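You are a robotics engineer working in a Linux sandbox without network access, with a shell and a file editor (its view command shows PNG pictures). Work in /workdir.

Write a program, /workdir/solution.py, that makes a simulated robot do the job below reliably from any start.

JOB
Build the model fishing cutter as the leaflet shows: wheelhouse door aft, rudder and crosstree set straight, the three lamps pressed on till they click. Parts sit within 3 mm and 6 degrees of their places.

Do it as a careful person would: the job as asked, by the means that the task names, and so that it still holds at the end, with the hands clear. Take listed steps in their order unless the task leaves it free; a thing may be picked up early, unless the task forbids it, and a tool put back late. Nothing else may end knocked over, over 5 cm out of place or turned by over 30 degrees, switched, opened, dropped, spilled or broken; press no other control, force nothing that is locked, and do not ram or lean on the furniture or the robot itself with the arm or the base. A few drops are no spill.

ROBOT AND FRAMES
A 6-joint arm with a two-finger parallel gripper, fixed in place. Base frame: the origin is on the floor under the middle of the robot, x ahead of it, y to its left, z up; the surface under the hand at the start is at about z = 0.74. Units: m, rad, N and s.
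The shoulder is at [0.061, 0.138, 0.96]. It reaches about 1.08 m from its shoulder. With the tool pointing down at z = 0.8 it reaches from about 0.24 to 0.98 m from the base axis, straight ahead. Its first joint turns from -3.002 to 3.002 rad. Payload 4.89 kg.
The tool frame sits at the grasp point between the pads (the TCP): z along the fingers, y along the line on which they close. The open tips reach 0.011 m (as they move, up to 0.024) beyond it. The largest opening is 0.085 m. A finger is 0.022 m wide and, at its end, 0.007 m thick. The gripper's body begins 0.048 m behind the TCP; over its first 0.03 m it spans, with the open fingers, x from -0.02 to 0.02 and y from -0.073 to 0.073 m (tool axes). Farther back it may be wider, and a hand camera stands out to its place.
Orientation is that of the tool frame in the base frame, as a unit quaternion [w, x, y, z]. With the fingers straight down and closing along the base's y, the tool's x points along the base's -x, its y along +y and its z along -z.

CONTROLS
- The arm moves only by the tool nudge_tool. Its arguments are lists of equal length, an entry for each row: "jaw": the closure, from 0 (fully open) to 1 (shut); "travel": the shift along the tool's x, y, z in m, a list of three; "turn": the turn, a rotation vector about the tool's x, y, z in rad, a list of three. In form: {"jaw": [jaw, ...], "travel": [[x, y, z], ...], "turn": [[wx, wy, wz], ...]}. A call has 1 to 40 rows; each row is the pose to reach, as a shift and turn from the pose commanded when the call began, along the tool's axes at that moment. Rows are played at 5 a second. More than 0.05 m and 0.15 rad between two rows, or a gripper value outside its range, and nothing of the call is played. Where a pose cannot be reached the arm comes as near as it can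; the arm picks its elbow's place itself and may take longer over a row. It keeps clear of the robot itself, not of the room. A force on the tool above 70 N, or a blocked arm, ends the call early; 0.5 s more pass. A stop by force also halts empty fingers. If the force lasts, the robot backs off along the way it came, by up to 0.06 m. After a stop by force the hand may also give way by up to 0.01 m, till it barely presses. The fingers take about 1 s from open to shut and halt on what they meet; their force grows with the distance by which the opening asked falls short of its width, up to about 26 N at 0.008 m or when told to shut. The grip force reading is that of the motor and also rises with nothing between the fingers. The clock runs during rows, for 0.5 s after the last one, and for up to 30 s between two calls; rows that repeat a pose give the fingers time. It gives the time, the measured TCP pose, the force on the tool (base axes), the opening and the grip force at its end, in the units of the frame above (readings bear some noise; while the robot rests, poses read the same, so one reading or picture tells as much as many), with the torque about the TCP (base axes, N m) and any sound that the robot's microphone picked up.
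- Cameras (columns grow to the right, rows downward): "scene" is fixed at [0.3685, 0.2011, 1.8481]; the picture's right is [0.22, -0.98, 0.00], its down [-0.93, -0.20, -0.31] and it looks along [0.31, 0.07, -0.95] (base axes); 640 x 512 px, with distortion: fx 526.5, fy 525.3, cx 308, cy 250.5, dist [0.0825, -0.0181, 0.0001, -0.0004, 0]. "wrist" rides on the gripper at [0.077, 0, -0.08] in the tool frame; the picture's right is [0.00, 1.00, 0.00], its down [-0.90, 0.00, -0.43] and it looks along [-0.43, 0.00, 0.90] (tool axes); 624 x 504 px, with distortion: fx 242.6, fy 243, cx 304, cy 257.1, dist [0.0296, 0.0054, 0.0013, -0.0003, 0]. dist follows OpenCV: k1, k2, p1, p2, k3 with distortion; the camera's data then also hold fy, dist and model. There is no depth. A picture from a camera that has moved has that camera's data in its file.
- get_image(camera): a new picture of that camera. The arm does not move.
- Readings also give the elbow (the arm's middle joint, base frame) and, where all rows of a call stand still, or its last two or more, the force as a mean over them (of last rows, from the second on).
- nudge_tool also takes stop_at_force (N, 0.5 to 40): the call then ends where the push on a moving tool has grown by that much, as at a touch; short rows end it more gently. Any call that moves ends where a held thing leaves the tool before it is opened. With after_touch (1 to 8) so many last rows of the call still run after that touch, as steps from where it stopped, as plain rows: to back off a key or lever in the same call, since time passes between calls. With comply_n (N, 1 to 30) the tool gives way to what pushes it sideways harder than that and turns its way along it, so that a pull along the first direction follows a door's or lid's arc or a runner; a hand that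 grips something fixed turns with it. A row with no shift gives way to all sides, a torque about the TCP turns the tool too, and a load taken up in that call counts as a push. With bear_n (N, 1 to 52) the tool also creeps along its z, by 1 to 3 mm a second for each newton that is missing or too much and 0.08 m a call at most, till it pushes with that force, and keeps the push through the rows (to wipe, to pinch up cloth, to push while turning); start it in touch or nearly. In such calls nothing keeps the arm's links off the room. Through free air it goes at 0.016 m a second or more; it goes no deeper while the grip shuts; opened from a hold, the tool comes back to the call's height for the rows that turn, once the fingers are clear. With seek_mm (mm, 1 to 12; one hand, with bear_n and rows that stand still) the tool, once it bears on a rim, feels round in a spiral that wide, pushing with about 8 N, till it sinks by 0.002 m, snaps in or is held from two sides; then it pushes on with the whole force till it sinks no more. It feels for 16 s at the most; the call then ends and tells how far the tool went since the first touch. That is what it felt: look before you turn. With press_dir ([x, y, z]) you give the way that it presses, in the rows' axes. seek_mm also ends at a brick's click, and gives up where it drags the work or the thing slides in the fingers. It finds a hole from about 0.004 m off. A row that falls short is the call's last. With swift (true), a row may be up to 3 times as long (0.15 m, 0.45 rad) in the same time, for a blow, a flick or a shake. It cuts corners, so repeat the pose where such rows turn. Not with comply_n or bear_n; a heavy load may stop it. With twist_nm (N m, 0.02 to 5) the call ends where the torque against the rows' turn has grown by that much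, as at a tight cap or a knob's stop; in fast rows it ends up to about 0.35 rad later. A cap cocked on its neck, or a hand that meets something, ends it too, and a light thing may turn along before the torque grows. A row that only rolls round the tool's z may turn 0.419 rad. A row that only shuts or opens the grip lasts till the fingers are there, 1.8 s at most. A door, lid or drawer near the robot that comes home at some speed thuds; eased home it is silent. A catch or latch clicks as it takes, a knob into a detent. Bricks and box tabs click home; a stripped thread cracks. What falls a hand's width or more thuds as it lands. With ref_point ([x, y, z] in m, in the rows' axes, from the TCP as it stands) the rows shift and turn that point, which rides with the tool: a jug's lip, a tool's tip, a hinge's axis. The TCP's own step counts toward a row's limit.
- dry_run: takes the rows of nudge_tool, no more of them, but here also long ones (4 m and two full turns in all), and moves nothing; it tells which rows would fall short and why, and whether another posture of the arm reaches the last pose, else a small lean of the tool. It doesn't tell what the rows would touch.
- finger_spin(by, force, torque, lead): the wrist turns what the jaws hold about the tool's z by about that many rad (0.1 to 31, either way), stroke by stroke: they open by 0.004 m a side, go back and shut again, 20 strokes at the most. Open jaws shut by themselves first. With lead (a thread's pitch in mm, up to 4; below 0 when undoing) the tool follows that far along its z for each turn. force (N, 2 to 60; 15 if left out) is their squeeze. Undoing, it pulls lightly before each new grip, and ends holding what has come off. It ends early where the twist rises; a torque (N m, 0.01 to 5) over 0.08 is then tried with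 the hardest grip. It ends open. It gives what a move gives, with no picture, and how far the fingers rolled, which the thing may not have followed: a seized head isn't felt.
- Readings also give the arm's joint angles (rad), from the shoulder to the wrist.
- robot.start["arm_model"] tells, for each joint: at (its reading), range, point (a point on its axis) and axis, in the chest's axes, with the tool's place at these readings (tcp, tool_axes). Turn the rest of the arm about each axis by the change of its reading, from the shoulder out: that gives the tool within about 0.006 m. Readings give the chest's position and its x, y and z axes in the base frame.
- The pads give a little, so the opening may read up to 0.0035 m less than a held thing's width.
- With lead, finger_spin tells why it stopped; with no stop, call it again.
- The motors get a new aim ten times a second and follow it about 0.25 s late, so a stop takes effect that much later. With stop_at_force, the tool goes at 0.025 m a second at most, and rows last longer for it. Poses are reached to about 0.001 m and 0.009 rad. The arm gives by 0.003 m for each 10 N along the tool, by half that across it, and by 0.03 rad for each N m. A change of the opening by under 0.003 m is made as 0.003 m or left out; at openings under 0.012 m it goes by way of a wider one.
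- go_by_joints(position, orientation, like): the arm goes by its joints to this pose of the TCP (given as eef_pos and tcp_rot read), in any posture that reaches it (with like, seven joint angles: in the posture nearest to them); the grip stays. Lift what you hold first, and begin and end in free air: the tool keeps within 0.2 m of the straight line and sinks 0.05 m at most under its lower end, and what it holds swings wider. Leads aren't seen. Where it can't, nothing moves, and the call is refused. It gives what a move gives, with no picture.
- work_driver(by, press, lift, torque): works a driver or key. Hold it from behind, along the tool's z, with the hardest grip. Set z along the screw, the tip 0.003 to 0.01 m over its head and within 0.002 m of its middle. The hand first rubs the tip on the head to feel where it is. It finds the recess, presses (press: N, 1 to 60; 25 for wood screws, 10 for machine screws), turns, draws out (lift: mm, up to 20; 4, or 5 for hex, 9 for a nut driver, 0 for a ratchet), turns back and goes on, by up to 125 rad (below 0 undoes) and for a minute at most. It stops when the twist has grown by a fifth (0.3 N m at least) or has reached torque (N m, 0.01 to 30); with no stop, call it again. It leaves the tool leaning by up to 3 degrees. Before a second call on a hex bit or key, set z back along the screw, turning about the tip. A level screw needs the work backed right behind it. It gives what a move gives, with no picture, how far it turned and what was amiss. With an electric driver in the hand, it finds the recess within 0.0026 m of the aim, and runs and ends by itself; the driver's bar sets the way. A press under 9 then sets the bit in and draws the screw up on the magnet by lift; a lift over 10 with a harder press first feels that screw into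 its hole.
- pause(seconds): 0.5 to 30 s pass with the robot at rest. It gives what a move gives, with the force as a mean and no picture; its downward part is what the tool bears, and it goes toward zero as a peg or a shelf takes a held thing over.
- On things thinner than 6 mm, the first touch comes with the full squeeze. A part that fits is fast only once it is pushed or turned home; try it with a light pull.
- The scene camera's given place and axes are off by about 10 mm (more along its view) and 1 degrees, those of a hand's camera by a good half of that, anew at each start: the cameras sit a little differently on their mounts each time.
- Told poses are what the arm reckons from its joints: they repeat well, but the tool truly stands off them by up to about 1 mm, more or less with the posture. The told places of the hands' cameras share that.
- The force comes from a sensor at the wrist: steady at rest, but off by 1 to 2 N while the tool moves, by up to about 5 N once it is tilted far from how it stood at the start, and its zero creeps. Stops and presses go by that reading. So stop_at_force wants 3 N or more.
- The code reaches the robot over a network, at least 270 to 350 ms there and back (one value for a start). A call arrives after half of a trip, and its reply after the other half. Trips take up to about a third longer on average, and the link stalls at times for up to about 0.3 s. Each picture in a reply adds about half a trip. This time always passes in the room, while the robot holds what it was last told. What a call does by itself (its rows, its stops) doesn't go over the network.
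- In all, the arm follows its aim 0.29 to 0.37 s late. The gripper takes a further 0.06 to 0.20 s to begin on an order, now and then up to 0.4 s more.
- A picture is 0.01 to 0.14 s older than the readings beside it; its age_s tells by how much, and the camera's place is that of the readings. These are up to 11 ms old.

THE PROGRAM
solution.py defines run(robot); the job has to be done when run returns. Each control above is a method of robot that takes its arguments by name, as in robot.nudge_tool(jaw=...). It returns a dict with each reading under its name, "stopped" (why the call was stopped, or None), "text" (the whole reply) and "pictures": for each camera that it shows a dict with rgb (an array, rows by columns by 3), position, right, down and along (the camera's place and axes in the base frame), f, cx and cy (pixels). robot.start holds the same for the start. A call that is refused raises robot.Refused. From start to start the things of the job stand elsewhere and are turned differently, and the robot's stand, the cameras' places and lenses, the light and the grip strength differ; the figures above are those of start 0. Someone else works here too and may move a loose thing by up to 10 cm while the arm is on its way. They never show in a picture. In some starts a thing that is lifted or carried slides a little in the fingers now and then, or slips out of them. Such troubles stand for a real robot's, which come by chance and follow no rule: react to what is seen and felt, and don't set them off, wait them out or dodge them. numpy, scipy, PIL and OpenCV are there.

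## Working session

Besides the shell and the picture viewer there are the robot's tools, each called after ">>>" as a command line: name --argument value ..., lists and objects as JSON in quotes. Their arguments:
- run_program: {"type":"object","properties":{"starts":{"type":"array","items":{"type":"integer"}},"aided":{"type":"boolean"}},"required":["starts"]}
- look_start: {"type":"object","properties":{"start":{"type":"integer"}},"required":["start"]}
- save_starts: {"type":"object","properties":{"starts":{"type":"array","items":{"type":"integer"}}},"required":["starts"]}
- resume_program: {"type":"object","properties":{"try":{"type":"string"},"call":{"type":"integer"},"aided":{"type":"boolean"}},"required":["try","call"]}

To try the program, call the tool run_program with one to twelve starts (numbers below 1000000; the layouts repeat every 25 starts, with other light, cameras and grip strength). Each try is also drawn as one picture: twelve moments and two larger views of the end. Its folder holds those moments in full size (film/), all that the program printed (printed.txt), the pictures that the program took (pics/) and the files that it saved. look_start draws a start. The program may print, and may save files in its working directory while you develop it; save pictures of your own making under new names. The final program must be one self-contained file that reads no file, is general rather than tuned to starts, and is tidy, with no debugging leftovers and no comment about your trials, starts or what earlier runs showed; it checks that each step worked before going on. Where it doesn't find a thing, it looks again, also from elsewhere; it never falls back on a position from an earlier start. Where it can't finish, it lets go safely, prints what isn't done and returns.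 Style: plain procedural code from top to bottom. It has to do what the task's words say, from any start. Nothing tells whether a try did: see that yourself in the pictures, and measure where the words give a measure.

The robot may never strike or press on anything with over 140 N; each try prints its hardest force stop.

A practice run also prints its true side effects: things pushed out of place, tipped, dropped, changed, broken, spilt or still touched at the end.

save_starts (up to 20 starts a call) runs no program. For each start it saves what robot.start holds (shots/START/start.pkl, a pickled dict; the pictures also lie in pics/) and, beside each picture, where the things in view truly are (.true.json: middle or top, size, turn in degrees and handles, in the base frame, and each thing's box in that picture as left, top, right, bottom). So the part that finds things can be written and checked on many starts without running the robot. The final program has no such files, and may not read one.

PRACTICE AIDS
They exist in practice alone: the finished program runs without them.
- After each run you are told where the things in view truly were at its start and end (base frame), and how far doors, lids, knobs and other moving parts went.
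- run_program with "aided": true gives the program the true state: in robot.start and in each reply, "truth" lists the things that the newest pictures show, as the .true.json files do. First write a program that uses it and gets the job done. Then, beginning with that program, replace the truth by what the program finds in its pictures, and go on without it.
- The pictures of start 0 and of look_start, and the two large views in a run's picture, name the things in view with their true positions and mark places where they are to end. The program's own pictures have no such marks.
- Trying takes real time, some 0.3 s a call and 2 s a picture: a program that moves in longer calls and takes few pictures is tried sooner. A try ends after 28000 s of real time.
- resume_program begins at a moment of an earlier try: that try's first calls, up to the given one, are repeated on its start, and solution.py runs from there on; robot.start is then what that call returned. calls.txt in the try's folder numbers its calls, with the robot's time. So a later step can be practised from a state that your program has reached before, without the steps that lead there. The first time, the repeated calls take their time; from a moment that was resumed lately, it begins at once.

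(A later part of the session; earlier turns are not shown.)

```bash
cd /workdir/dev; cat p7_build.py
```

```text
# ---------------------------------------------------------------- taking and fitting one part

IN_HAND, ON_SEAT = np.array([1.0, 0.3, 0.6, 0.01, 0.02, 0.01]), np.array([1.5, 1.5, 1, 0.025, 0.025, 0.06])
HULL_PLAY, NEAR = (1.5, 1.5, 0.5, 0, 0, 0.006), (5, 3, 2, 1.5)
SWIVELS, ON_MASTS = ("rudder", "flag", "crosstree"), ("flag", "crosstree", "yellow lamp")
TAPS = [np.sqrt(k + 1.5) * np.array([np.cos(2.4 * k), np.sin(2.4 * k), 0]) for k in range(18)]


def step_of(item):
    name = next(name for name, other in state["kit"].items() if other is item)
    _, carrier, at, depth = next(step for step in STEPS if step[0] == name)
    return state["kit"][carrier], at, depth


def seat_of(item):
    """Where the part belongs."""
    carrier, at, _ = step_of(item)
    return where(carrier) @ pose(at)


def places_for(item):
    """Poses off the table at which a part may be: on its way onto its seat, or in the rack."""
    places = [shifted(seat_of(item), UP * rise) for rise in (0, step_of(item)[2])]
    return places + [where(state["kit"]["rack"]) @ T for kind, T in RACKED.items() if kind == item["kind"]]


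def off_seat(item):
    """How far the part is from its seat: sideways, upward, in tilt and in heading."""
    misses = [inverse(seat_of(item)) @ where(item) @ S for S in ALIKE[item["kind"]]]
    miss = min(misses, key=lambda T: length(turn_of(T)))
    return length(miss[:2, 3]), miss[2, 3], np.arccos(np.clip(miss[2, 2], -1, 1)), abs(heading(miss)) * (not is_round(item))


def sits_right(item, slack=0.0):
    """What can swivel is set straighter than it has to be, unless that was tried twice."""
    sideways, height, tilt, twist = off_seat(item)
    angle = 0.055 + 0.015 * min(item["nudged"], 2) if item["kind"] in SWIVELS else 0.1
    straight_enough = twist < angle and tilt < (angle if item["kind"] == "flag" else 0.11)
    return straight_enough and sideways < 2.8 + slack and -4 - slack < height < 2.5 + slack


def attach(item, carrier):
    item.update(pose=inverse(where(carrier)) @ where(item) if carrier else where(item), on=carrier)


def lose(item, why):
    item.update(pose=where(item), on=None, lost=True, fell=True)
    raise Mishap(why)


def is_aboard(item):
    return base_of(item) is state["kit"]["hull"]


def check_base(view, base):
    """Trues the hull's or the rack's pose on a near view. Returns whether it is still there."""
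    last = base["pose"]
    share = fit([view], [base], [(base, HULL_PLAY)], (7,) + NEAR)[0]
    if share < 0.6:
        base["pose"] = last
        share = refit([view], base, FLAT * (6, 6, 0, 0, 0, 0.04), 8)
    log("  base", base["kind"], round(share, 2), six(inverse(last) @ base["pose"]))  # DEV
    if share < 0.5:
        base.update(pose=last, lost=True)
    return not base["lost"]


def true_up(views, item, spread, wide_spread, reaches=NEAR):
    """Fits the part near its pose, and farther round if it doesn't show well there. Returns the share of edges found."""
    last = item["pose"]
    best = (refit(views, item, spread, 1, reaches), item["pose"])
    if best[0] < FOUND:
        item["pose"] = last
        best = max(best, (refit(views, item, wide_spread, 10) - 0.1, item["pose"]), key=lambda b: b[0])
    item["pose"] = best[1]
    return best[0]


def side_view():
    """One more view, with the hand rolled where it stands, if there is room for that."""
    body, points = hand_with(state["width"]), obstacles()
    for roll in (0.9, -0.9):
        way = straight(state["hand"], state["hand"] @ pose(turn=(0, 0, roll)))
        if all(reachable(T) and clearance(T, body, points) > 5 for T in way):
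            play(way + way[-1:])
            return [look()]
    return []


def check_capstan(view, item):
    """Turns the capstan's pose over if it has to be. Both ends look alike, but its light rim is low if it stands upright."""
    middle = carry(where(item), item["shape"]["middle"])
    x, y, _ = eye(view) - middle
    angles, heights = np.meshgrid(np.arctan2(y, x) + np.linspace(-0.7, 0.7, 15), np.arange(-11.5, 1, 3))
    light = colour_at(view, pixels(view, middle + np.dstack([11.4 * np.cos(angles), 11.4 * np.sin(angles), heights])))
    upright = light.mean((1, 2)) @ (-0.5, 1, 0, -1, 0.5)
    log("  capstan", round(upright), where(item)[2, 2].round(2))  # DEV
    if abs(where(item)[2, 2]) > 0.95 and upright * where(item)[2, 2] < -15:
        item["pose"] = item["pose"] @ displaced(np.eye(4), item["shape"]["middle"], np.r_[0, 0, 0, np.pi, 0, 0])


def confirm(item):
    """Trues a part's pose from near by, and gives it up for lost if it doesn't show there."""
    views, last = [look()], item["pose"]
    if item["on"] and not check_base(views[0], base_of(item)):
        raise Mishap(f"the {base_of(item)['kind']} has moved")
    if item["kind"] == "flag":
        views += side_view()
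    resting = item["on"] is None and carry(last, item["shape"]["corners"])[:, 2].min() < state["table"] + 3
    spread = np.array([3, 3, 0.3, 0, 0, 0.1]) if resting else ON_SEAT
    share = true_up(views, item, spread, 2 * spread, (8,) * bool(resting) + NEAR)
    log("  confirm", item["kind"], round(share, 2), six(inverse(last) @ item["pose"])); draw(views[-1], [item], "confirm")  # DEV
    if share < SEEN:
        item["pose"] = last
        lose(item, f"the {item['kind']} is not where it was")
    if item["kind"] == "capstan" and item["fell"]:
        check_capstan(views[0], item)


def take(item, plan):
    """Looks at the part from near by and grips it."""
    width, expected = min(plan["width"] + plan["opening"], FULL_WIDTH), where(item) @ plan["hand"]
    if not go(backed(expected, STAND_OFF), width):
        lose(item, f"the way to the {item['kind']} is blocked")
    confirm(item)
    grasp = where(item) @ plan["hand"]
    if length(grasp[:3, 3] - expected[:3, 3]) > 6 or length(turn_of(inverse(expected) @ grasp)) > 0.2:
        raise Mishap(f"the {item['kind']} has shifted")
    play(straight(state["hand"], backed(grasp, 35), 5) + straight(backed(grasp, 35), grasp, 4) + [grasp], stop_at_force=6)
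    if length(grasp[:3, 3] - state["hand"][:3, 3]) < 3:
        set_width(0)
        if abs(state["width"] - plan["width"] + 0.3) < 3:
            off = carry(inverse(state["hand"]), grasp[:3, 3])
            item.update(pose=shifted(inverse(plan["hand"]), off * (1, 0, 1)), on="hand")
            state.update(held=item, grip=state["width"], hold=item["pose"])
            return
        set_width(width)
    slide(backed(grasp, STAND_OFF), 8)
    lose(item, f"the fingers missed the {item['kind']}")


def lift(item, carrier):
    """Draws the part off what carried it, or up from the table."""
    rise = 35 if carrier is None or carrier["kind"] == "rack" else step_of(item)[2] + 15
    way = UP if carrier is None else where(item)[:3, 2] * np.sign(where(item)[2, 2])
    slide(drawn_in(shifted(state["hand"], way * rise)), 8 if carrier is None else 4)


def sight(item, carrier):
    """Sees where the seat is and whether the part has slid in the fingers. Returns whether the carrier is still there."""
    view, best = look(), (-1, None)
    if not check_base(view, base_of(carrier)):
        return False
    if carrier["on"]:
        share = refit([view], carrier, ON_SEAT * (1 if "mast" in carrier["kind"] else 0.4), 1, NEAR)
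        log("  carrier", carrier["kind"], round(share, 2), six(carrier["pose"]))  # DEV
    for slid in (0, 2.5, 5, 7.5, 10, -2.5):
        if best[0] < 0.65:
            item["pose"] = shifted(state["hold"], -slid * unit(view["hand"][2, :3] * (1, 0, 1)))
            best = max(best, (refit([view], item, IN_HAND, 1, (4, 3, 2, 1.5)) - 0.13 * bool(slid), item["pose"]), key=lambda b: b[0])
    item["pose"] = best[1]
    log("  hover", item["kind"], round(best[0], 2), (carry(item["pose"], item["shape"]["middle"]) - carry(state["hold"], item["shape"]["middle"])).round(1), six(item["pose"] @ inverse(state["hold"]))[3:]); draw(view, [item, carrier], "hover")  # DEV
    return True


def above(item, goal):
    """How far the held part's lower end is from its place at the goal, along the base axes."""
    foot = np.array([0, 0, 0 if goal[2, 2] > 0 else item["shape"]["corners"][:, 2].max()])
    return carry(where(item), foot) - carry(goal, foot)


def lower(item, goal, depth):
    """Lowers the held part till it touches, slowly at the seat's mouth and bottom. Returns its height over the seat."""
    off = above(item, goal)
    levels = [off[2]]
    while levels[-1] > -10:
        levels.append(levels[-1] - (1 if levels[-1] < 7 or abs(levels[-1] - depth) < 6 else 3.5))
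    sideways = off * (1, 1, 0) * (off[2] > depth + 1)
    play([shifted(state["hand"], UP * (level - off[2]) - sideways) for level in levels], stop_at_force=4)
    log("  lowered", above(item, goal))  # DEV
    return above(item, goal)[2]


def find_way_in(item, goal, depth):
    """Lowers the part into its seat, feeling for the way in if it lands on the rim. Returns whether it went in."""
    enough, height = min(0.48 * depth, 5), lower(item, goal, depth)
    # A mast sways along with what slides on its tip, so there the part is lifted and tried a little aside.
    for aside in TAPS if item["kind"] in ON_MASTS else ():
        if height > depth - 3:
            slide(shifted(state["hand"], UP * 3.5), 2)
            height = lower(item, shifted(goal, aside), depth)
    for reach in (2, 4):
        if height > enough and not (item["kind"] in ON_MASTS and height > depth - 3):
            play([state["hand"]] * 2, bear_n=8, seek_mm=reach, press_dir=(-state["hand"][2, :3]).tolist())
            log("  sought", above(item, goal))  # DEV
            height = above(item, goal)[2]
            if enough < height < depth - 1.5:
                height = lower(item, goal, depth)
    return -7 < height < 0.48 * depth


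def click_on(item):
    """Pushes the held lamp down, harder each time, till it is heard to click."""
    for force in (11, 16, 22, 28):
        if "snap" not in state["sounds"]:
            way = state["hand"][:3, :3] @ (state["hand"][2, :3] * (0.5, 0.5, 1))
            slide(shifted(state["hand"], -way / way[2] * (force / 2 + 3)), 1, stop_at_force=force)
            log("  pushed", force, state["hand"][:3, 3], state["sounds"])  # DEV
    item["clicked"] = "snap" in state["sounds"]


def brace_flag(item):
    """Draws the held flag aft against its pin, so that it has no room to droop, and eases off so the mast won't spring."""
    ahead = unit(where(item)[:3, 0] * (1, 1, 0))
    slide(where(item) @ pose(turn=(0, 0.02, 0)) @ inverse(item["pose"]))
    before = state["hand"][:3, 3]  # DEV
    slide(shifted(state["hand"], -7 * ahead), 0.5, stop_at_force=3)
    slide(shifted(state["hand"], 4.5 * ahead), 0.5)
    log("  drawn", state["hand"][:3, 3] - before, (state["hand"][:3, 3] - before) @ ahead)  # DEV


def push_home(item, goal, depth):
    state["sounds"] = ""
    if not find_way_in(item, goal, depth):
        return False
    if "lamp" in item["kind"]:
        click_on(item)
    if item["kind"] == "flag":
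        brace_flag(item)
    return True


def let_go(item, carrier, goal):
    """Opens the fingers, backs off and sees how the part has come to rest."""
    state["held"] = None
    item.update(pose=goal, on=None)
    attach(item, carrier)
    set_width(state["grip"] + OPEN_TO_LEAVE)
    slide(backed(state["hand"], STAND_OFF), 10)
    confirm(item)


def put(item, carrier, seat, depth):
    """Brings the held part to a pose on the carrier, or on the table, and leaves it there. Returns whether it did."""

    def goal():
        return where(carrier) @ seat if carrier else seat

    def hand_for(rise):
        return shifted(goal(), UP * rise) @ inverse(item["pose"])

    for _ in range(3 if carrier else 1):
        if carrier and is_lost(carrier):
            search([carrier])
        if not reachable(hand_for(depth + 10)) or clearance(hand_for(0), hand_with(state["width"]), obstacles()) < -1:
            return False
        if length(hand_for(depth + 10)[:3, 3] - state["hand"][:3, 3]) > 25 and not go(drawn_in(hand_for(depth + 35))):
            back_off()
            return False
        slide(hand_for(depth + 10), 4, stop_at_force=5)
        if carrier and not sight(item, carrier):
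            continue
        slide(hand_for(depth + 5), 3, stop_at_force=5)
        if push_home(item, goal(), depth) if carrier else lower(item, goal(), 0) < 12:
            let_go(item, carrier, goal())
            return True
        slide(shifted(state["hand"], UP * max(depth + 10 - above(item, goal())[2], 5)), 4)
    return False


def back_off():
    slide(drawn_in(shifted(state["hand"], UP * 30)), 10)


def set_aside(item):
    """Puts the held part down: back in the rack, or on a free spot of the table."""
    hand, item["doubt"] = inverse(item["pose"]), item["doubt"] + 1
    if item["kind"] in RACKED and put(item, state["kit"]["rack"], RACKED[item["kind"]], 22):
        return
    spots, points = free_spots(item, 3), obstacles()
    for rest in sorted(rests(item["kind"]), key=lambda T: -T[2, 2]):
        places = upright_holds(np.vstack([T @ np.array(ALIKE[item["kind"]]) for T in on_table(spots, rest)]), hand)
        place = best_end(places, hand, state["grip"], OPEN_TO_LEAVE, 20, points)[1]
        if place is not None and put(item, None, place, 0):
            return
    spot = hand_at(np.r_[spots[0], state["table"]], -UP, 0)
    go(shifted(spot, UP * (40 - over_table(spot, hand_with(state["width"], item, item["pose"])))))
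    slide(shifted(state["hand"], -UP * 50), 2, stop_at_force=4)
    item.update(pose=where(item), on=None, lost=True, fell=True)
    state["held"] = None
    set_width(state["grip"] + 30)
    slide(backed(state["hand"], 70), 12)


def press(item):
    """Presses a lamp down with the shut fingertips."""
    top, points = carry(where(item), (0, 0, 23.7)), obstacles(item)
    out = unit((top - state["shoulder"]) * (1, 1, 0))
    for tilt, roll in itertools.product((0, 0.2, 0.4, 0.6), (0, 0.8, -0.8, 1.6, -1.6)):
        T = backed(hand_at(top, tilt * out - UP, roll), tip_reach(0))
        if reachable(shifted(T, UP * 30)) and clearance(shifted(T, -UP * 3), hand_with(0), points) > 1.5:
            if go(shifted(T, UP * 30), 0) and not slide(shifted(T, UP * 7), 4, stop_at_force=4):
                state["sounds"] = ""
                if slide(shifted(T, -UP * 6), 1, stop_at_force=4):
                    slide(shifted(state["hand"], -UP * 22), 1, stop_at_force=35)
                log("  pressed", state["hand"][:3, 3] - T[:3, 3], state["sounds"])  # DEV
                item["clicked"] = "snap" in state["sounds"]
            slide(backed(T, STAND_OFF), 8)
            return confirm(item)


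def nudge(item):
    """Grips a part that is on its seat but not right, sets it straight and pushes it home. Returns whether there was room."""
    carrier, _, depth = step_of(item)
    plan = plan_hold(item, where(item), [seat_of(item)], 0, True)
    log_plan(item, plan, "nudge")  # DEV
    if plan:
        seat = inverse(where(carrier)) @ plan["end"]
        take(item, plan)
        item["nudged"] += 1
        goal = where(carrier) @ seat
        slide(shifted(goal, UP * max(above(item, goal)[2], 1)) @ inverse(item["pose"]), 2, stop_at_force=10)
        push_home(item, goal, depth)
        let_go(item, carrier, goal)
    return bool(plan)


def move(item):
    """Takes the part to its seat, or to a spot on the table from which it can be taken there."""
    carrier, _, depth = step_of(item)
    plan, direct = plan_move(item, seat_of(item), depth)
    log_plan(item, plan, direct)  # DEV
    hold, stood_on, carrier_at = plan or plan_rescue(item), item["on"], where(carrier)
    if hold is None:
        lose(item, f"there is no room to grip the {item['kind']}")
    log("  hold", round(hold["width"], 1), six(hold["hand"]))  # DEV
    take(item, hold)
    lift(item, stood_on)
    if not (plan and (put(item, carrier, inverse(carrier_at) @ plan["end"], depth) if direct else put(item, None, plan["end"], 0))):
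        set_aside(item)
        lose(item, f"the {item['kind']} was set aside")


def fit_part(item):
    """Brings one part to its seat, and begins anew after each mishap. Returns whether it got there."""
    carrier, _, depth = step_of(item)
    pushes = 0
    for attempt in range(14):
        log("==", item["kind"], "attempt", attempt); snapshot(item)  # DEV
        try:
            search([carrier, item])
            sideways, height, tilt, twist = off_seat(item)
            log("  off seat", np.round([sideways, height, tilt, twist], 2), item["clicked"])  # DEV
            if not (sideways < 4 and tilt < 0.2 and -4 < height < depth - 1):
                move(item)
                continue
            attach(item, carrier)
            if "lamp" in item["kind"]:
                if item["clicked"] or pushes > 1 and height < 1.5:
                    return True
                press(item)
            elif sits_right(item):
                return True
            elif pushes > 1 and height > 2.5:
                move(item)
            elif not nudge(item):
                break
            pushes += 1
        except Mishap as mishap:
            log("!! mishap:", mishap)  # DEV
            item["doubt"] += 0.5
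            back_off()
    return is_aboard(item)


# ---------------------------------------------------------------- the job


def inspect():
    """Looks at the boat from all sides, and trues the poses of the parts on it."""
    hull = state["kit"]["hull"]
    views = look_round(carry(hull["pose"], (-120, 0, 130)), 230) + look_round(carry(hull["pose"], (80, 0, 130)), 230)
    fit(views, [hull], [(hull, HULL_PLAY)])
    for item in riders(hull):
        # A box hardly shows under another, and it is right if that one is.
        last, showing = item["pose"], [] if item["kind"] == "box" and riders(item) else best_views(views, item, 4)
        share = true_up(showing, item, ON_SEAT, ON_SEAT * (1, 1, 1, 1, 1, 4)) if showing else 1
        log(" inspect", item["kind"], len(showing), round(share, 2), np.round(off_seat(item), 2))  # DEV
        if share < 0.38:
            item.update(pose=where(item["on"]) @ last, on=None, lost=True, fell=True)


def not_right(names):
    parts = ((name, state["kit"][name]) for name in names)
    return [name for name, item in parts
            if not (is_aboard(item) and sits_right(item, 1.2) and (item["clicked"] or "lamp" not in name))]


def build(names):
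    """Fits these parts in their order, then looks the boat over and mends what is amiss."""
    for _ in range(3):
        for name in not_right(names):
            if not fit_part(state["kit"][name]):
                raise GiveUp(f"the {name} would not go in its place")
        inspect()
        if not not_right(names):
            return
    if not all(is_aboard(state["kit"][name]) for name in names):
        raise GiveUp("a part does not stay in its place")


def begin(robot):
    kit = {name: thing(name, np.eye(4)) for name in ("hull", "leaflet", "rack")}
    kit.update({name: thing(name.replace("upper ", ""), np.eye(4)) for name, *_ in STEPS})
    for name, item in kit.items():
        item.update(dict(pose=RACKED[name], on=kit["rack"]) if name in RACKED else dict(lost=True))
    state.update(robot=robot, kit=kit, camera=thing("camera", CAMERA_MOUNT, "hand"), table=740.0, gain=np.ones(3, np.float32),
                 shoulder=np.array(robot.start["chest position"]) * 1000 + (60, 0, 0), offset=np.zeros(3),
                 held=None, jaw=0.0, sounds="", barred=[])
    note(robot.start)


def run(robot):
    robot = counting(robot)  # DEV
    begin(robot)
    names, reason = [step[0] for step in STEPS], "not as it should be"
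    try:
        if restore():  # DEV
            pass  # DEV
        else:  # DEV
            survey()  # DEDENT
        # The mizzen's boom bars the way to the rudder, so all that is below the masts is checked before they go up.
        if not is_aboard(state["kit"]["mizzen mast"]):  # DEV
            build(names[:names.index("mizzen mast")])  # DEDENT
        build(names)
    except (GiveUp, Mishap, robot.Refused) as error:
        reason = str(error)
    try:
        if state["held"]:
            set_aside(state["held"])
        go(drawn_in(shifted(state["hand"], UP * max(0, state["table"] + 330 - state["hand"][2, 3]))))
    except (GiveUp, Mishap, robot.Refused) as error:
        print(f"Could not draw back: {error}.")
    print(f"Not done ({reason}): {', '.join(not_right(names))}." if not_right(names) else "The cutter is built.")
    report()  # DEV
```

```bash
cd /workdir/dev; cat p6_survey.py p5_find.py
```

```text
# ---------------------------------------------------------------- looking over the table


def polar(bearing, radius, z):
    return state["shoulder"] * (1, 1, 0) + (radius * np.cos(bearing), radius * np.sin(bearing), z)


def free_width():
    return None if state["held"] else FULL_WIDTH


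def look_over(turn):
    """Views of the whole table. Each further turn takes them from other places."""
    bearings = [b for b in np.radians(np.arange(-150, 150, 2)) if inside_table(polar(b, 700, 0)) > 0] or [-1, 1]
    near, far = ((570, 0), (830, 1.5)) if turn % 2 == 0 else ((620, -2.6), (850, -1.5))
    views = []
    for (radius, roll), shares in ((near, (0.83, 0.5, 0.17)), (far, (0.15, 0.38, 0.62, 0.85))):
        for share in shares:
            point = polar(np.interp(share, (0, 1), (bearings[0], bearings[-1])) + 0.04 * turn, radius, state["table"] + 295)
            go(drawn_in(hand_at(point + UP * 110 * bool(state["held"]), -UP, roll)), free_width())
            views.append(look())
    return views


def facing(target, pointing, roll, distance):
    """A hand pose from which the camera has the target in the open part of its picture."""
    T = hand_at(target, pointing, roll)
    for _ in range(3):
        T = hand_at(target - T[:3, :3] @ carry(CAMERA_MOUNT, (0, -0.15 * distance, distance)), pointing, roll)
    return drawn_in(T)


def look_round(target, distance=260):
    """Views of one place from four sides."""
    held, points, views = state["held"], obstacles(), []
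    body = hand_with(free_width() or state["width"], held, held and held["pose"])
    out = unit((target - state["shoulder"]) * (1, 1, 0))
    left = np.cross(UP, out)
    for roll, tilt in ((2.5, 0 * out), (0.8, 0.45 * left), (-0.8, 0.45 * out), (-2.5, -0.45 * left)):
        for farther in range(0, 200, 30):
            T = facing(target, tilt - UP, roll, distance + farther)
            if reachable(T) and clearance(T, body, points) > 25 and over_table(T, body) > 70:
                go(T, free_width())
                views.append(look())
                break
    return views


def take_stock(views, enough):
    """Checks the things on the table against the views, and looks in them for those that are lost."""
    for item in known():
        showing = best_views(views, item, 3) if item["on"] is None and item["kind"] != "leaflet" else []
        if showing:
            last = item["pose"]
            share = np.mean(fit(showing, [item] + riders(item), [(item, FLAT * (2, 2, 0, 0, 0, 0.05))]))
            log(" stock", item["kind"], len(showing), round(share, 2))  # DEV
            if share < SEEN:
                item.update(pose=last, lost=True)
    for item in sorted(state["kit"].values(), key=lambda item: (item["kind"] != "hull", -item["shape"]["radius"])):
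        if item["lost"] and (item["kind"] == "hull" or not state["kit"]["hull"]["lost"]):
            locate(views, item, enough)


def search(wanted, views=()):
    """Looks till the wanted things are found: by turns round the place where one was last or seems to be, and all over the table."""
    views = list(views)
    for turn in range(5):
        missing = [base_of(item) for item in wanted if is_lost(item)]
        if not missing:
            return
        if turn % 2:
            views = views[-11:] + look_over(turn // 2 + (len(views) > 4))
        elif turn or not views:
            x, y, _ = carry(missing[0]["hint" if turn else "pose"], missing[0]["shape"]["middle"])
            views = views[-11:] + look_round(np.array([x, y, state["table"] + 40]), 300 - 20 * turn)
        take_stock(views, FOUND - 0.03 * turn)
    missing = [item["kind"] for item in wanted if is_lost(item)]
    if missing:
        raise GiveUp("not found: " + ", ".join(missing))


def survey():
    """Finds the hull, trues the camera on it, and then finds everything else."""
    hull, leaflet, rack = (state["kit"][name] for name in ("hull", "leaflet", "rack"))
    scene = make_view(state["robot"].start["pictures"]["scene"])
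    balance([scene])
    outline_table([scene])
    for turn in range(3):
        views = look_over(turn)
        state["gain"] *= balance(views)
        outline_table(views)
        for item in (hull, leaflet, rack):
            for view in views:
                explain(view)
            found = guesses(views, item, [np.eye(4)])
            item.update(pose=found[0][1] if found else item["pose"], lost=not found)
        around = [] if hull["lost"] else look_round(carry(hull["pose"], (0, 0, 82)))
        hull["lost"] = leaflet["lost"] = rack["lost"] = True
        place = calibrate(around, hull["pose"]) if len(around) > 2 else None
        if place is not None:
            views += around
            hull.update(pose=place, lost=False)
            fit(views, [hull], [(state["camera"], MOUNT_PLAY), (hull, (5, 5, 1, 0, 0, 0.05))], (3, 2, 1.5, 1.5))
            state["table"] = hull["pose"][2, 3]
            log(" hull", six(hull["pose"]), "camera", six(inverse(CAMERA_MOUNT) @ state["camera"]["pose"]), state["gain"])  # DEV
            outline_table(views)
            return search(list(state["kit"].values()), views)
    raise GiveUp("not found: hull")

# ---------------------------------------------------------------- finding things by their colours

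FLAT, LOOSE = np.array([1, 1, 0, 0, 0, 1]), np.ones(6)
SEEN, FOUND = 0.42, 0.55


def outline_table(views):
    spots = [np.zeros((0, 2))]
    for view in views:
        rgb = cv2.blur(view["rgb"], (3, 3))
        green = (rgb[..., 1] > 1.12 * rgb[..., 0]) & (rgb[..., 1] > 1.1 * rgb[..., 2]) & (rgb[..., 1] > 50)
        _, label, stats, _ = cv2.connectedComponentsWithStats(cv2.erode(green.astype(np.uint8), np.ones((3, 3))))
        uv = np.argwhere((label > 0) & (stats[label, 4] > 2500))[::5, ::-1]
        if len(uv):
            spots.append(at_height(view, uv, state["table"])[:, :2])
    if len(spots) == 1:
        raise GiveUp("the table does not show")
    state["corners"] = cv2.boxPoints(cv2.minAreaRect(np.float32(np.vstack(spots)))).astype(float)
    state["sides"] = ConvexHull(state["corners"]).equations


def inside_table(spots):
    return -(np.asarray(spots)[..., :2] @ state["sides"][:, :2].T + state["sides"][:, 2]).max(-1)


def table_grid(spacing):
    spans = (np.arange(low, high, spacing) for low, high in zip(state["corners"].min(0), state["corners"].max(0)))
    spots = np.stack(np.meshgrid(*spans), -1).reshape(-1, 2)
    return spots[inside_table(spots) > 0]


def tones(rgb):
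    """Brightness and two colour differences: shade changes mainly the first."""
    return np.asarray(rgb, np.float32) @ np.float32([[1 / 3, 1, 0], [1 / 3, -1, -1], [1 / 3, 0, 1]])


def misfit(seen, wanted):
    bright, red, blue = np.moveaxis(seen - wanted, -1, 0)
    bright = bright - np.clip(bright, -50 - 0.4 * wanted[..., 0], 50)
    tolerance = 13 + 0.22 * np.hypot(wanted[..., 1], wanted[..., 2])
    return 1 - np.exp(-(bright / 30) ** 2 - (red ** 2 + blue ** 2) / tolerance ** 2)


def paint(item):
    """Random points on the open surface of the item and of what it carries: place, normal and tone."""
    rows = []
    for part in [item] + riders(item):
        body, T = part["shape"], inverse(where(item)) @ where(part)
        triangles = np.vstack([s["triangles"] for s in body["solids"]])
        owner = np.concatenate([np.full(len(s["triangles"]), k) for k, s in enumerate(body["solids"])])
        normals = np.cross(triangles[:, 1] - triangles[:, 0], triangles[:, 2] - triangles[:, 0])
        area = length(normals) * np.isfinite(body["colours"][owner, 0])
        pick = CHANCE.choice(len(area), int(area.sum() * 150 / item["shape"]["radius"] ** 2), p=area / area.sum())
        points = np.sum(CHANCE.dirichlet((1, 1, 1), len(pick))[:, :, None] * triangles[pick], 1)
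        inside = np.array([s["corners"].mean(0) for s in body["solids"]])[owner[pick]]
        normals = unit(normals[pick]) * np.sign(np.sum(normals[pick] * (points - inside), 1))[:, None]
        free = (body["planes"] @ np.c_[points + 0.02 * normals, np.ones(len(pick))].T).max(1).min(0) > 0
        rows.append(np.c_[carry(T, points), normals @ T[:3, :3].T, tones(body["colours"][owner[pick]])][free])
    return CHANCE.permutation(np.vstack(rows))[:400]


def explain(view):
    """Notes for each pixel how far off the known things lie, and how little it looks like them."""
    h, w = view["rgb"].shape[:2]
    grid = np.stack(np.meshgrid(np.arange(1, w + 1, 3), np.arange(1, h + 1, 3)), -1)
    directions = rays(view, grid)
    depth, colour, owner = cast(view, directions, known() + view["fingers"])
    beyond = (owner < 0) & (inside_table(eye(view) + directions * depth[:, None]) < 5)
    layers = np.float32(np.c_[tones(colour), depth, beyond]).reshape(grid.shape[:2] + (5,)).repeat(3, 0).repeat(3, 1)[:h, :w]
    view["tones"], view["depth"] = tones(view["rgb"]), layers[..., 3]
    near = [np.roll(layers[..., :3], by, (0, 1)) for by in ((0, 0), (2, 2), (-2, 2), (2, -2), (-2, -2))]
    view["surprise"] = np.where(layers[..., 4], 0.6, np.min([misfit(view["tones"], tone) for tone in near], 0))


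def probe(view, points):
    """Whether the view shows each point, and the surprise and the tone there."""
    uv = pixels(view, points)
    shown = in_picture(view, uv)
    u, v = np.moveaxis(np.where(shown[..., None], uv + 0.5, 0).astype(int), -1, 0)
    surprise = view["surprise"][v, u]
    shown &= (view["depth"][v, u] > length(points - eye(view)) - 3) & np.isfinite(surprise)
    return shown, np.where(shown, surprise, 0), view["tones"][v, u]


def likeness(views, samples, poses):
    """For each pose: how much better the part there explains the views than the known things do."""
    points = samples[:, :3] @ poses[:, :3, :3].transpose(0, 2, 1) + poses[:, None, :3, 3]
    normals = samples[:, 3:6] @ poses[:, :3, :3].transpose(0, 2, 1)
    gain = np.zeros(len(poses))
    for view in views:
        some = np.flatnonzero(in_picture(view, pixels(view, points[:, :12])).any(1))
        shown, surprise, tone = probe(view, points[some])
        sight = eye(view) - points[some]
        weight = shown * np.maximum(np.sum(normals[some] * unit(sight), -1), 0) * 300 / length(sight)
        gain[some] += np.mean(weight * (surprise - misfit(tone, samples[:, 6:])), 1)
    return gain


def climb(views, samples, T, spread):
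    """A random search for the likeliest pose near T. Returns its likeness and the pose."""
    about = samples[:, :3].mean(0)
    for scale in (1, 1, 0.7, 0.5, 0.3, 0.2):
        poses = np.array([T] + [displaced(T, about, step) for step in CHANCE.normal(size=(60, 6)) * spread * scale])
        score = likeness(views, samples, poses)
        T = poses[score.argmax()]
    return score.max(), T


@functools.lru_cache(None)
def rests(kind):
    """The ways in which a part can lie on a flat top at height 0, the steadiest first."""
    body, downs = SHAPES[kind], []
    planes, middle = ConvexHull(body["corners"]).equations, skin(body).mean(0)
    heights = -(planes[:, :3] @ middle + planes[:, 3])
    for i in np.argsort(heights):
        steady = np.max(planes[:, :3] @ (middle + planes[i, :3] * heights[i]) + planes[:, 3]) < 1e-3 and heights[i] < 52
        if steady and all(down @ S[:3, :3] @ planes[i, :3] < 0.8 for down in downs for S in ALIKE[kind]):
            downs.append(planes[i, :3])
    lying = [pose(turn=Rotation.align_vectors([-UP], [down])[0].as_rotvec()) for down in downs]
    return [shifted(T, -UP * carry(T, body["corners"])[:, 2].min()) for T in lying]


def likeliest(found, count):
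    found = sorted((guess for guess in found if guess[0] > 0.02), key=lambda guess: -guess[0])
    return [guess for guess in found[:count] if guess[0] > 0.4 * found[0][0]]


def guesses(views, item, ways):
    """The likeliest poses of the item, resting on the table in one of these ways: likeness, pose and its freedom."""
    body, samples, found = item["shape"], paint(item), []
    spacing = np.clip(body["radius"] / 5, 5, 30)
    spots = table_grid(spacing)
    for rest in ways:
        upper = samples[samples[:, 3:6] @ rest[2, :3] > -0.3]
        middle = carry(rest, upper[upper[:, 3:6] @ rest[2, :3] > 0.3, :3]).mean(0)
        points = np.c_[spots, np.full(len(spots), state["table"] + middle[2])]
        shown, surprise = np.sum([probe(view, points)[:2] for view in views], 0)
        seeds = points[np.argsort(-surprise / (shown + 0.5))[:min(500, np.sum(surprise > 0.3 * shown + 0.1))]]
        turned = [pose(turn=(0, 0, a)) @ shifted(rest, -middle) for a in np.arange(16) * np.pi / 8]
        poses = np.tile(turned, (len(seeds), 1, 1))
        poses[:, :3, 3] += np.repeat(seeds, len(turned), 0)
        score, middles = likeness(views, upper[:40], poses), poses[:, :3, :3] @ body["middle"] + poses[:, :3, 3]
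        for _ in range(4):
            if score.max(initial=0) > 0:
                best = score.argmax()
                found.append(climb(views, samples, poses[best], FLAT * np.r_[[0.6 * spacing] * 3, [0.25] * 3]) + (FLAT,))
                score[length(middles - middles[best]) < body["radius"]] = 0
    return likeliest(found, 6)


def loose_guesses(views, item):
    """The same for a part that lies on or leans against other things, near where it was last."""
    samples, spots = paint(item), table_grid(5)
    spots = spots[np.argsort(length(spots - item["pose"][:2, 3]))[:5000]]
    points = np.vstack([np.c_[spots, np.full(len(spots), state["table"] + z)] for z in range(5, 190, 5)])
    shown = gain = 0
    for view in views:
        unlike = np.min([misfit(view["tones"], tone) for tone in np.unique(samples[:, 6:], axis=0)], 0)
        here, alike, _ = probe(dict(view, surprise=view["surprise"] - unlike), points)
        shown, gain = shown + here, gain + alike
    seeds, count = points[np.argsort(-gain / (shown + 1.5))[:400]], 16000
    poses = np.tile(np.eye(4), (count, 1, 1))
    poses[:, :3, :3] = Rotation.from_quat(CHANCE.normal(size=(count, 4))).as_matrix()
    poses[:, :3, 3] = CHANCE.choice(seeds, count) - np.einsum("nij,nj->ni", poses[:, :3, :3], CHANCE.choice(samples[:, :3], count))
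    starts = list(poses[np.argsort(-likeness(views, samples[:40], poses))[:40]]) + [item["pose"]] + places_for(item)
    spread = np.r_[[item["shape"]["radius"] / 7] * 3, [0.3] * 3]
    found = likeliest([climb(views, samples[:100], T, spread) for T in starts], 16)
    found += [(0, T) for T in places_for(item)]
    return likeliest([climb(views, samples, T, spread / 2) + (LOOSE,) for _, T in found], 6)


def match(views, item, found):
    """Fits the item's edges at each guess, turned every way. Keeps the best pose and returns the share of edges found."""
    body, samples, best = item["shape"], paint(item), (0, 0, item["pose"], None, None)
    slack = max(body["radius"] / 12, 3)
    reaches = (20, 14, 10, 7) * bool(slack > 8) + (5, 3, 2, 1.5)
    for (_, T, free), k in itertools.product(found, range(4)):
        spread = free * np.r_[[slack] * 3, [0.15] * 3]
        turn = UP * k * np.pi / 2 if free is FLAT else T[:3, k] * np.pi * (k < 3)
        score, item["pose"] = climb(views, samples, displaced(T, body["middle"], np.r_[0, 0, 0, turn]), spread)
        showing = best_views(views, item, 4)
        if score > 0.45 * found[0][0] and showing:
            share = np.mean(fit(showing, [item] + riders(item), [(item, 1.5 * spread)], reaches))
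            log("      ", item["kind"], round(score, 2), round(share, 2), six(item["pose"]))  # DEV
            rank = share + 0.3 * score / found[0][0] + 0.1 * (free is FLAT and share > FOUND)
            if over_table(item["pose"], body) > -4:
                best = max(best, (rank, share, item["pose"], showing, spread), key=lambda b: b[0])
    _, share, item["pose"], showing, spread = best
    for _ in range(3):
        if slack > 8 and 0 < share < FOUND + 0.1:
            share = refit(showing, item, 0.7 * spread, 5, reaches)
    return share


def locate(views, item, enough):
    """Looks for a lost thing in the views: first the way it usually lies, then every way, on other things too."""
    kind, last = item["kind"], item["pose"]
    for view in views:
        explain(view)
    share = 0
    if not item["fell"] and kind not in RACKED:
        share = match(views, item, guesses(views, item, rests(kind)[:1] if "lamp" in kind else [np.eye(4)]))
    if share < FOUND and kind in GRIPS:
        item["pose"] = last
        share = match(views, item, likeliest(guesses(views, item, rests(kind)) + loose_guesses(views, item), 12))
    item["lost"] = share < enough
    if item["lost"]:
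        item.update(pose=last, hint=item["pose"])
    log(" locate", kind, round(share, 2), six(item["pose"]))  # DEV


def calibrate(views, guess):
    """Finds the hull's pose and the camera's true seat on the hand from views at several rolls of the hand."""
    hull, camera = thing("plain hull", guess), state["camera"]
    samples = paint(hull)
    for view in views:
        explain(view)
    for along, turn in itertools.product((0, 20, -20), turns(2)):
        camera["pose"] = CAMERA_MOUNT @ pose((0, 0, along))
        seen = [climb([view], samples, guess @ turn, FLAT * (20, 20, 0, 0, 0, 0.1))[1] for view in views]
        slopes = np.vstack([np.c_[np.eye(2), -view["hand"][:2, :2]] for view in views])
        x, y, dx, dy = np.linalg.lstsq(slopes, np.concatenate([T[:2, 3] for T in seen]), rcond=None)[0]
        hull["pose"] = pose((x, y, state["table"]), (0, 0, np.angle(sum(np.exp(1j * heading(T)) for T in seen))))
        camera["pose"] = shifted(camera["pose"], (dx, dy, 0))
        share = fit(views, [hull], [(camera, MOUNT_PLAY), (hull, (15, 15, 1, 0, 0, 0.1))], (24, 20, 16, 12, 10, 8, 6, 4, 3, 2))[0]
        log("  calibrate", round(share, 2), np.round([dx, dy]))  # DEV
        if share > FOUND:
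            return hull["pose"]
    camera["pose"] = CAMERA_MOUNT
    return None
```

```bash
cd /workdir/dev; cat p1_models.py p9_dev.py h.py; cat mk.py ed.py
```

```text
# ---------------------------------------------------------------- the kit: x forward, y to port, z up from a part's foot

CLOTH = (108, 138, 112)
WHITE, WOOD, TEAK, DECK = (300, 300, 300), (265, 210, 150), (235, 180, 95), (215, 171, 116)
BRASS, RED, ORANGE, GLASS = (235, 195, 70), (275, 105, 85), (250, 168, 85), (195, 220, 228)
BLACK, GREY, IRON, STEEL, SKY = (12, 10, 8), (80, 74, 62), (85, 88, 88), (130, 137, 143), (182, 245, 285)
RAIL = [(-182.7, 0, 91.2), (-176, 21.6, 90.5), (-155, 41.3, 89.6), (-110, 57.3, 88.3), (-50, 62.9, 87), (10, 63.2, 87),
        (70, 59.1, 88.8), (120, 47.3, 92.2), (165, 26.4, 96.4), (194, 1.0, 100.9)]


def hull_body():
    mirrored = [(x, -y, z) for x, y, z in RAIL[:0:-1]] + RAIL
    spline = CubicSpline(np.arange(len(mirrored)), mirrored)
    t = np.linspace(0, len(mirrored) - 1, 55)
    outer = spline(t)
    inner = outer + 3.5 * unit(np.cross(spline(t, 1), (0, 0, 1)))
    solids = []
    for i in range(len(t) - 1):
        top, along = np.array([outer[i], outer[i + 1], inner[i], inner[i + 1]]), unit(spline(t[i], 1))
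        marks = [edge(p - along, p + along) for p in (outer[i], inner[i])]
        solids.append(solid(np.vstack([top, top * (0.98, 0.98, 0) + (0, 0, 81)]), WHITE, marks))
    side = outer[len(t) // 2:]
    for a, b in zip(side[:-3:3], side[3::3]):
        rim = np.array([(p[0] * 0.98, s * p[1] * 0.98, 82) for p in (a, b) for s in (1, -1)])
        solids.append(solid(np.vstack([rim, rim - (0, 0, 1)]), DECK, []))
        solids.append(solid(np.vstack([rim - (0, 0, 0.5), rim * (0.95, 0.8, 0.4)]), VAGUE))
    solids += [slab(0, 132, 52, 0, 10, VAGUE), slab(0, 80, 36, 10, 40, VAGUE), block(-188, 172, -4, 4, 16, 70, VAGUE),
               block(186, 200, -4, 4, 60, 108, VAGUE), block(-186, -177, -4, 4, 60, 94, VAGUE)]
    return solids + tray(5.5, 24.1, 27.1, 4.3, 82, 93.8, WHITE) + tray(55.5, 14, 24, 3, 82, 88.7, (204, 157, 100)) + [
        slab(5.5, 19.8, 22.8, 82, 82.5, (53, 43, 34)),
        rod(95.5, 0, 10.6, 82, 103.8, WHITE), bore(95.5, 0, 6, 103.8, GREY),
        slab(-154.5, 8.1, 8.1, 82, 103.8, WHITE), slab(-154.5, 4.25, 4.25, 103.7, 103.85, GREY),
        rod(139.5, 0, 4, 82, 96.5, WOOD), rod(-193.3, 0, 6.6, 48.5, 76, BRASS), bore(-193.3, 0, 3.2, 76),
        rod(-101.5, 16, 3, 82, 161.5, WOOD), rod(-101.5, -16, 3, 82, 161.5, WOOD)]


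def deck_seams():
    ends = [(-172, 180), (-172, 172), (-168, 160), (-160, 145), (-148, 125), (-128, 100)]
    return [block(*ends[abs(k)], 8.87 * k - 1.15, 8.87 * k + 1.15, 81.9, 82.03, (134, 101, 64)) for k in range(-5, 6)]


def lamp(colour):
    return shape([rod(0, 0, 7, 0.1, 10.4, BRASS), rod(0, 0, 7.3, 10.4, 21.2, colour), cone(7.3, 21.2, 23.7, colour),
                  bore(0, 0, 3.4, 0.1, (75, 35, 5))])


def lifebuoy():
    solids = []
    for i in range(12):
        ends = [pose(turn=(0, 0, (i + k) * np.pi / 6)) for k in (-0.5, 0.5)]
        section = [(11.9 + 5.4 * np.cos(a), 0, 5 + 5 * np.sin(a)) for a in np.arange(8) * np.pi / 4]
        a, b = (carry(T, (12, 0, 5)) for T in ends)
        marks = [edge(a, b, 5.7), edge(a, b, -5.7), edge(*(carry(ends[0], (r, 0, 9.7)) for r in (9.5, 13.5)))]
        solids.append(solid(np.vstack([carry(T, section) for T in ends]), WHITE if i % 3 == 0 else RED, marks))
    return shape(solids)


def dowel_holes(x, z, colour):
    return [bore(x, y, 3.5, z, colour) for y in (-16, 16)]


def leaflet():
    return shape([plate([(1, 2.5), (3.5, 3.2), (-45, 87.3), (-48, 86.3)], 210, (315, 308, 302)),
                  plate([(-45, 87.3), (-48, 86.3), (-148, 265), (-153, 262)], 210, VAGUE),
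                  plate([(-4, 0), (-154, 255), (-186, 0)], 208, VAGUE)])


SHAPES = {
    "camera": shape([slab(0, 5, 5, -5, 5, VAGUE)]),
    "plain hull": shape(hull_body()), "hull": shape(hull_body() + deck_seams()),
    "rack": shape([block(-69.6, 34.6, -194.7, 24, 0, 12, (195, 145, 85)), rod(0, 0, 10.5, 12, 33.6, (180, 135, 65)),
                   block(-8, 8, -65, -49, 12, 33.6, (180, 135, 65)), rod(0, -112.7, 5.5, 12, 26, (180, 135, 65)),
                   rod(0, -169.7, 6.5, 12, 71, (180, 135, 65))]),
    "leaflet": leaflet(),
    "casing": shape([slab(0, 50, 28, 0, 20, WHITE), rod(32, 0, 4, 20, 38.6, WOOD)] + dowel_holes(-20, 20, GREY)),
    "wheelhouse": shape([slab(0, 23.8, 24.7, 0, 40.2, (190, 140, 95)), block(-24.2, -23, -9.2, 9.2, 2.5, 37, WHITE)]
                        + [block(x - 6.2, x + 6.2, -25.1, 25.1, 21.3, 35.8, GLASS) for x in (0, 15)]
                        + [block(23, 24.2, y - 6.2, y + 6.2, 21.3, 35.8, GLASS) for y in (-15.5, 0, 15.5)]
                        + dowel_holes(0, 40.2, (45, 15, 0))),
    "roof": shape([slab(0, 28, 29, 0, 8.5, (175, 180, 192))] + dowel_holes(0, 8.5, BLACK) + dowel_holes(0, 0, BLACK)),
    "funnel": shape([rod(0, 0, 9.85, 0, 28.4, IRON), rod(0, 0, 9.85, 28.4, 38.8, (235, 208, 85)),
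                     rod(0, 0, 9.85, 38.8, 48, IRON), bore(0, 0, 4.35, 48, BLACK)]),
    "hatch": shape([slab(0, 19.3, 22.3, 0, 7.5, VAGUE), slab(0, 25, 28, 7.5, 15.5, (83, 136, 97)), rod(0, 0, 5.5, 15.5, 30.3, WOOD)]),
    "box": shape([slab(0, 10.5, 20.5, 0, 4.3, (190, 115, 45)), slab(0, 14, 24, 4.3, 16, ORANGE), slab(0, 7, 18, 16, 17, VAGUE)]
                 + tray(0, 14, 24, 3.1, 16, 23, ORANGE)),
    "capstan": shape([rod(0, 0, 11.7, 0.2, 16, IRON), rod(0, 0, 11.9, 16, 25, STEEL), bore(0, 0, 4.2, 25, BLACK),
                      rod(0, 0, 11.7, 0, 0.2, STEEL), bore(0, 0, 4.2, 0, BLACK)]),
    "crosstree": shape([slab(0, 7.1, 34, 0, 8.7, WHITE), bore(0, 0, 3.8, 8.7, GREY), bore(0, 0, 3.8, 0, GREY)]),
    "lifebuoy": lifebuoy(),
    "red lamp": lamp((262, 88, 70)), "green lamp": lamp((65, 210, 108)), "yellow lamp": lamp((292, 264, 118)),
    "main mast": shape([rod(0, 0, 5.6, 0, 105.4, TEAK), rod(0, 0, 3.5, 105.4, 139.4, (330, 330, 330))]),
    "mizzen mast": shape([slab(0, 4, 4, 0, 22, TEAK), rod(0, 0, 5.8, 22, 119.3, TEAK), rod(0, 0, 2.9, 119.3, 135.5, TEAK),
                          plate([(-5, 48.2), (-66.6, 54.3), (-5, 114.2)], 0.8, (245, 145, 98)),
                          plate([(-5, 44.8), (-69.4, 50.6), (-69.4, 54.6), (-5, 48.8)], 2, WOOD)]),
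    "flag": shape([rod(0, 0, 7, 0, 30.7, WOOD), block(-42.5, -6.5, -1, 1, 4, 31, RED),
                   block(-42.7, -6.5, -1.2, 1.2, 15, 20.1, WHITE), block(-22.2, -17.6, -1.25, 1.25, 3.7, 31.3, WHITE)]),
    "rudder": shape([block(-26.3, 4.5, -5.8, 5.8, 0, 19.3, SKY), rod(0, 0, 2.8, -22, 0, VAGUE),
                     plate([(-9.6, 0), (-26.3, 0), (-45.8, -26), (-45.8, -54.3), (-9.6, -54.3)], 3, (140, 80, 55))]),
}


def turns(n, height=None):
    """The poses that look alike: n turns about z and, with a height, the same upside down."""
    alike = [pose(turn=(0, 0, 2 * np.pi * k / n)) for k in range(n)]
    return alike + ([T @ pose((0, 0, height), (np.pi, 0, 0)) for T in alike] if height else [])


ALIKE = {kind: turns(1) for kind in SHAPES}
ALIKE.update({kind: turns(24) for kind in ("funnel", "capstan", "main mast", "red lamp", "green lamp", "yellow lamp")})
ALIKE.update(roof=turns(2, 8.5), hatch=turns(2), box=turns(2), crosstree=turns(2, 8.7), lifebuoy=turns(24, 10))
RACKED = {"main mast": pose((0, 0, 12)), "mizzen mast": pose((0, -57, 12), (0, -0.025, 0)),
          "flag": pose((0, -112.8, 26), (0, -0.044, 0)), "rudder": pose((0, -169.7, 71), (0, -0.045, 0))}

# The leaflet's order: part, what carries it, its place on that, and how far it slides onto its pin or into its socket.
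STEPS = [("casing", "hull", (-81.5, 0, 82), 80), ("rudder", "hull", (-193.3, 0, 76), 24),
         ("wheelhouse", "hull", (-101.5, 0, 102), 60), ("funnel", "casing", (32, 0, 20), 20),
         ("roof", "hull", (-101.5, 0, 142.2), 20),
         ("green lamp", "hull", (-101.5, -16, 151.8), 10), ("red lamp", "hull", (-101.5, 16, 151.8), 10),
         ("hatch", "hull", (5.5, 0, 86.3), 7.5), ("box", "hull", (55.5, 0, 84.4), 4.3), ("capstan", "hull", (139.5, 0, 82), 16),
         ("upper box", "box", (0, 0, 18.7), 4.3), ("lifebuoy", "hatch", (0, 0, 16.5), 14.5),
         ("mizzen mast", "hull", (-154.5, 0, 82), 22), ("main mast", "hull", (95.5, 0, 82), 22),
         ("flag", "mizzen mast", (0, 0, 119.3), 16.5), ("crosstree", "hull", (95.5, 0, 187), 35),
         ("yellow lamp", "hull", (95.5, 0, 211.3), 10.5)]

# DEV ------------------------------------------------------------
import pickle, time, os
np.set_printoptions(precision=2, suppress=True, linewidth=220)
DEV = dict(calls=0, t=0, notes=[], file=None, t0=time.time())
RESUME = None
def log(*a):
    if DEV["file"] is None: DEV["file"] = open("log.txt", "w")
    print("%4d %4.0f" % (DEV["calls"], DEV["t"]), *a, file=DEV["file"], flush=True)
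    if str(a[0]).startswith("!!"): DEV["notes"].append(" ".join(map(str, (DEV["calls"],) + a)))
def log_play(reply, end, n, options):
    DEV["t"] = reply["time"]
    log("   play", n, {k: v for k, v in options.items() if k != "press_dir"} or "", (state["hand"][:3, 3] - end[:3, 3]).round(1), np.round(reply["ft_force"], 1), round(state["width"], 1), reply["stopped"] or "",
        [l for l in reply["text"].splitlines() if "heard" in l] or "", reply.get("heard") or "")
def log_plan(item, plan, direct):
    log("  plan", direct, plan and (round(plan["cost"], 2), plan["width"], "lean", np.degrees([lean(where(item) @ plan["hand"]), lean(plan["end"] @ plan["hand"])]).round(), six(where(item))), "cpu", round(time.time() - DEV["t0"]))
def keep(view, picture):
    view["n"] = DEV["calls"]; view["raw"] = picture["rgb"]
    pickle.dump(dict(view={k: view[k] for k in ("raw", "hand", "lens", "dist")}, state=frozen(), truth=DEV.get("truth")), open("v%04d.pkl" % view["n"], "wb"))
def frozen():
    names = {id(t): n for n, t in state["kit"].items()}
    d = {k: v for k, v in state.items() if k not in ("robot", "kit", "camera", "held")}
    d["camera"] = state["camera"]["pose"]; d["held"] = names.get(id(state["held"]))
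    d["kit"] = {n: dict({k: v for k, v in t.items() if k not in ("shape", "on")}, on=names.get(id(t["on"]), t["on"])) for n, t in state["kit"].items()}
    return d
def thaw(d):
    kit = {n: dict(dict(doubt=0.0, nudged=0, hint=t["pose"]), **t, shape=SHAPES[t["kind"]]) for n, t in d["kit"].items()}
    for t in kit.values(): t["on"] = kit.get(t["on"], t["on"])
    state["barred"] = []
    state.update({k: v for k, v in d.items() if k not in ("kit", "camera", "held")}, kit=kit, camera=thing("camera", d["camera"], "hand"), held=kit.get(d["held"]))
def snapshot(item):
    pickle.dump(dict(state=frozen(), name=[n for n, t in state["kit"].items() if t is item][0], calls=DEV["calls"]), open("s%04d.pkl" % DEV["calls"], "wb"))
def restore():
    if RESUME is None: return False
    d = pickle.loads(RESUME); thaw(d["state"]); DEV["calls"] = d["calls"]; note(state["robot"].start)
    return True
def draw(view, shown, name, k=2):
    im = cv2.resize(view["raw"], None, fx=k, fy=k, interpolation=cv2.INTER_CUBIC).copy()
    for t in shown:
        e = outline(view, t, known()); o, w = snap(view, e, 2)
        for p, a, b in zip(e["uv"], o, w):
            q = (p + 0.5) * k - 0.5
            cv2.circle(im, (int(q[0] * 8), int(q[1] * 8)), 7, (0, 0, 255) if (b > 0 and abs(a) < 1) else (255, 0, 255), -1, cv2.LINE_AA, 3)
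    cv2.imwrite("o%04d_%s_%s.jpg" % (view["n"], name, shown[0]["kind"].replace(" ", "_")), im[:, :, ::-1])
def six(T): return np.r_[T[:3, 3], np.degrees(turn_of(T))].round(2)
class counting:
    def __init__(self, robot): self.robot = robot
    def __getattr__(self, name):
        a = getattr(self.robot, name)
        if name in ("nudge_tool", "get_image", "pause", "go_by_joints", "dry_run"):
            DEV["calls"] += 1
            def call(**k):
                r = a(**k); DEV["truth"] = r.get("truth"); return r
            return call
        return a
def report():
    print("; ".join(DEV["notes"])[-900:]); print("calls", DEV["calls"], "sim", round(DEV["t"]), "real", round(time.time() - DEV["t0"]))
    pickle.dump(frozen(), open("end.pkl", "wb"))
import os
os.environ['OMP_NUM_THREADS']='1'; os.environ['OPENBLAS_NUM_THREADS']='1'
import pickle, sys, time, json, glob
_a=sys.argv; sys.argv=['x']; sys.path.insert(0,'/workdir/dev'); import mk; sys.argv=_a
open('/tmp/core.py','w').write(mk.src)
exec(compile(mk.src,'/tmp/core.py','exec'))
cv2.setNumThreads(1)
from geo import sheet
def log(*a):
    if VERBOSE or not str(a[0]).startswith('   '): print(*a,flush=True)
VERBOSE=bool(os.environ.get('V'))
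NAMES={'cutter hull':'hull','engine casing':'casing','wheelhouse':'wheelhouse','wheelhouse roof':'roof','funnel':'funnel','fish hatch':'hatch','lifebuoy':'lifebuoy','fish box':'box','capstan':'capstan','main mast':'main mast','crosstree':'crosstree','mizzen mast':'mizzen mast','danish flag':'flag','rudder':'rudder','red side lamp':'red lamp','green side lamp':'green lamp'}
def as_view(v,width=85.2):
    return dict(raw=v['raw'],rgb=np.float32(v['raw'])*state['gain'],hand=v['hand'],lens=v['lens'],dist=v['dist'],camera=state['camera'],fingers=[dict(shape=shape(finger_solids(width,0.8)),pose=np.eye(4),on='hand')])
def loadv(f):
    d=pickle.load(open(f,'rb')); thaw(d['state']); return as_view(d['view'],state['width'])
def overlay(v,shown,k=3,pad=15,box=None,reach=2):
    E=[outline(v,t,all_but(*shown)+shown) for t in shown]
    uv=np.vstack([e['uv'] for e in E]+[np.zeros((0,2))])
    if box is None:
        if len(uv)==0: uv=np.array([[100,100.]])
        lo=np.maximum(uv.min(0)-pad,0).astype(int); hi=(uv.max(0)+pad).astype(int)
    else: lo,hi=np.array(box[:2]),np.array(box[2:])
    im=cv2.resize(v['raw'][lo[1]:hi[1],lo[0]:hi[0]],None,fx=k,fy=k,interpolation=cv2.INTER_CUBIC).copy()
    for e in E:
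        o,w=snap(v,e,reach)
        for p,a,b in zip(e['uv'],o,w):
            q=(p-lo+0.5)*k-0.5
            cv2.circle(im,(int(q[0]*8),int(q[1]*8)),8,(0,0,255) if (b>0 and abs(a)<1) else (255,0,255),-1,cv2.LINE_AA,3)
    return im
NAMES['masthead lamp']='yellow lamp'
def bbox_mid(t):
    c=t['shape']['corners']; return (c.min(0)+c.max(0))/2
def truth_of(d,t,view=None):
    m=carry(where(t,view),bbox_mid(t))
    c=[u for u in d['truth'] or [] if NAMES.get(u['name'])==t['kind']]
    if not c: return None
    u=min(c,key=lambda u:length(np.array(u['centre'])*1000-m)); return np.array(u['centre'])*1000-m,u
import sys,re
P=['p0_head.py','p1_models.py','p2_see.py','p3_arm.py','p5_find.py','p6_survey.py','p4_plan.py','p7_build.py']
src='\n'.join(open('/workdir/dev/'+f).read() for f in P)
if 'final' in sys.argv:
    out=[]
    for l in src.splitlines():
        if l.endswith('# DEV'): continue
        if l.endswith('# DEDENT'): l=l[4:-10]
        out.append(l)
    src='\n'.join(out)+'\n'
else:
    src+=open('/workdir/dev/p9_dev.py').read()
    if len(sys.argv)>1 and sys.argv[1].endswith('.pkl'): src+='RESUME = %r\n'%open(sys.argv[1],'rb').read()
if __name__=='__main__': open('/workdir/solution.py','w').write(src); compile(src,'s','exec'); print(len(src.splitlines()),'lines')
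def sub(f,a,b):
    s=open(f).read(); assert s.count(a)==1,(f,a,s.count(a)); open(f,'w').write(s.replace(a,b))
```

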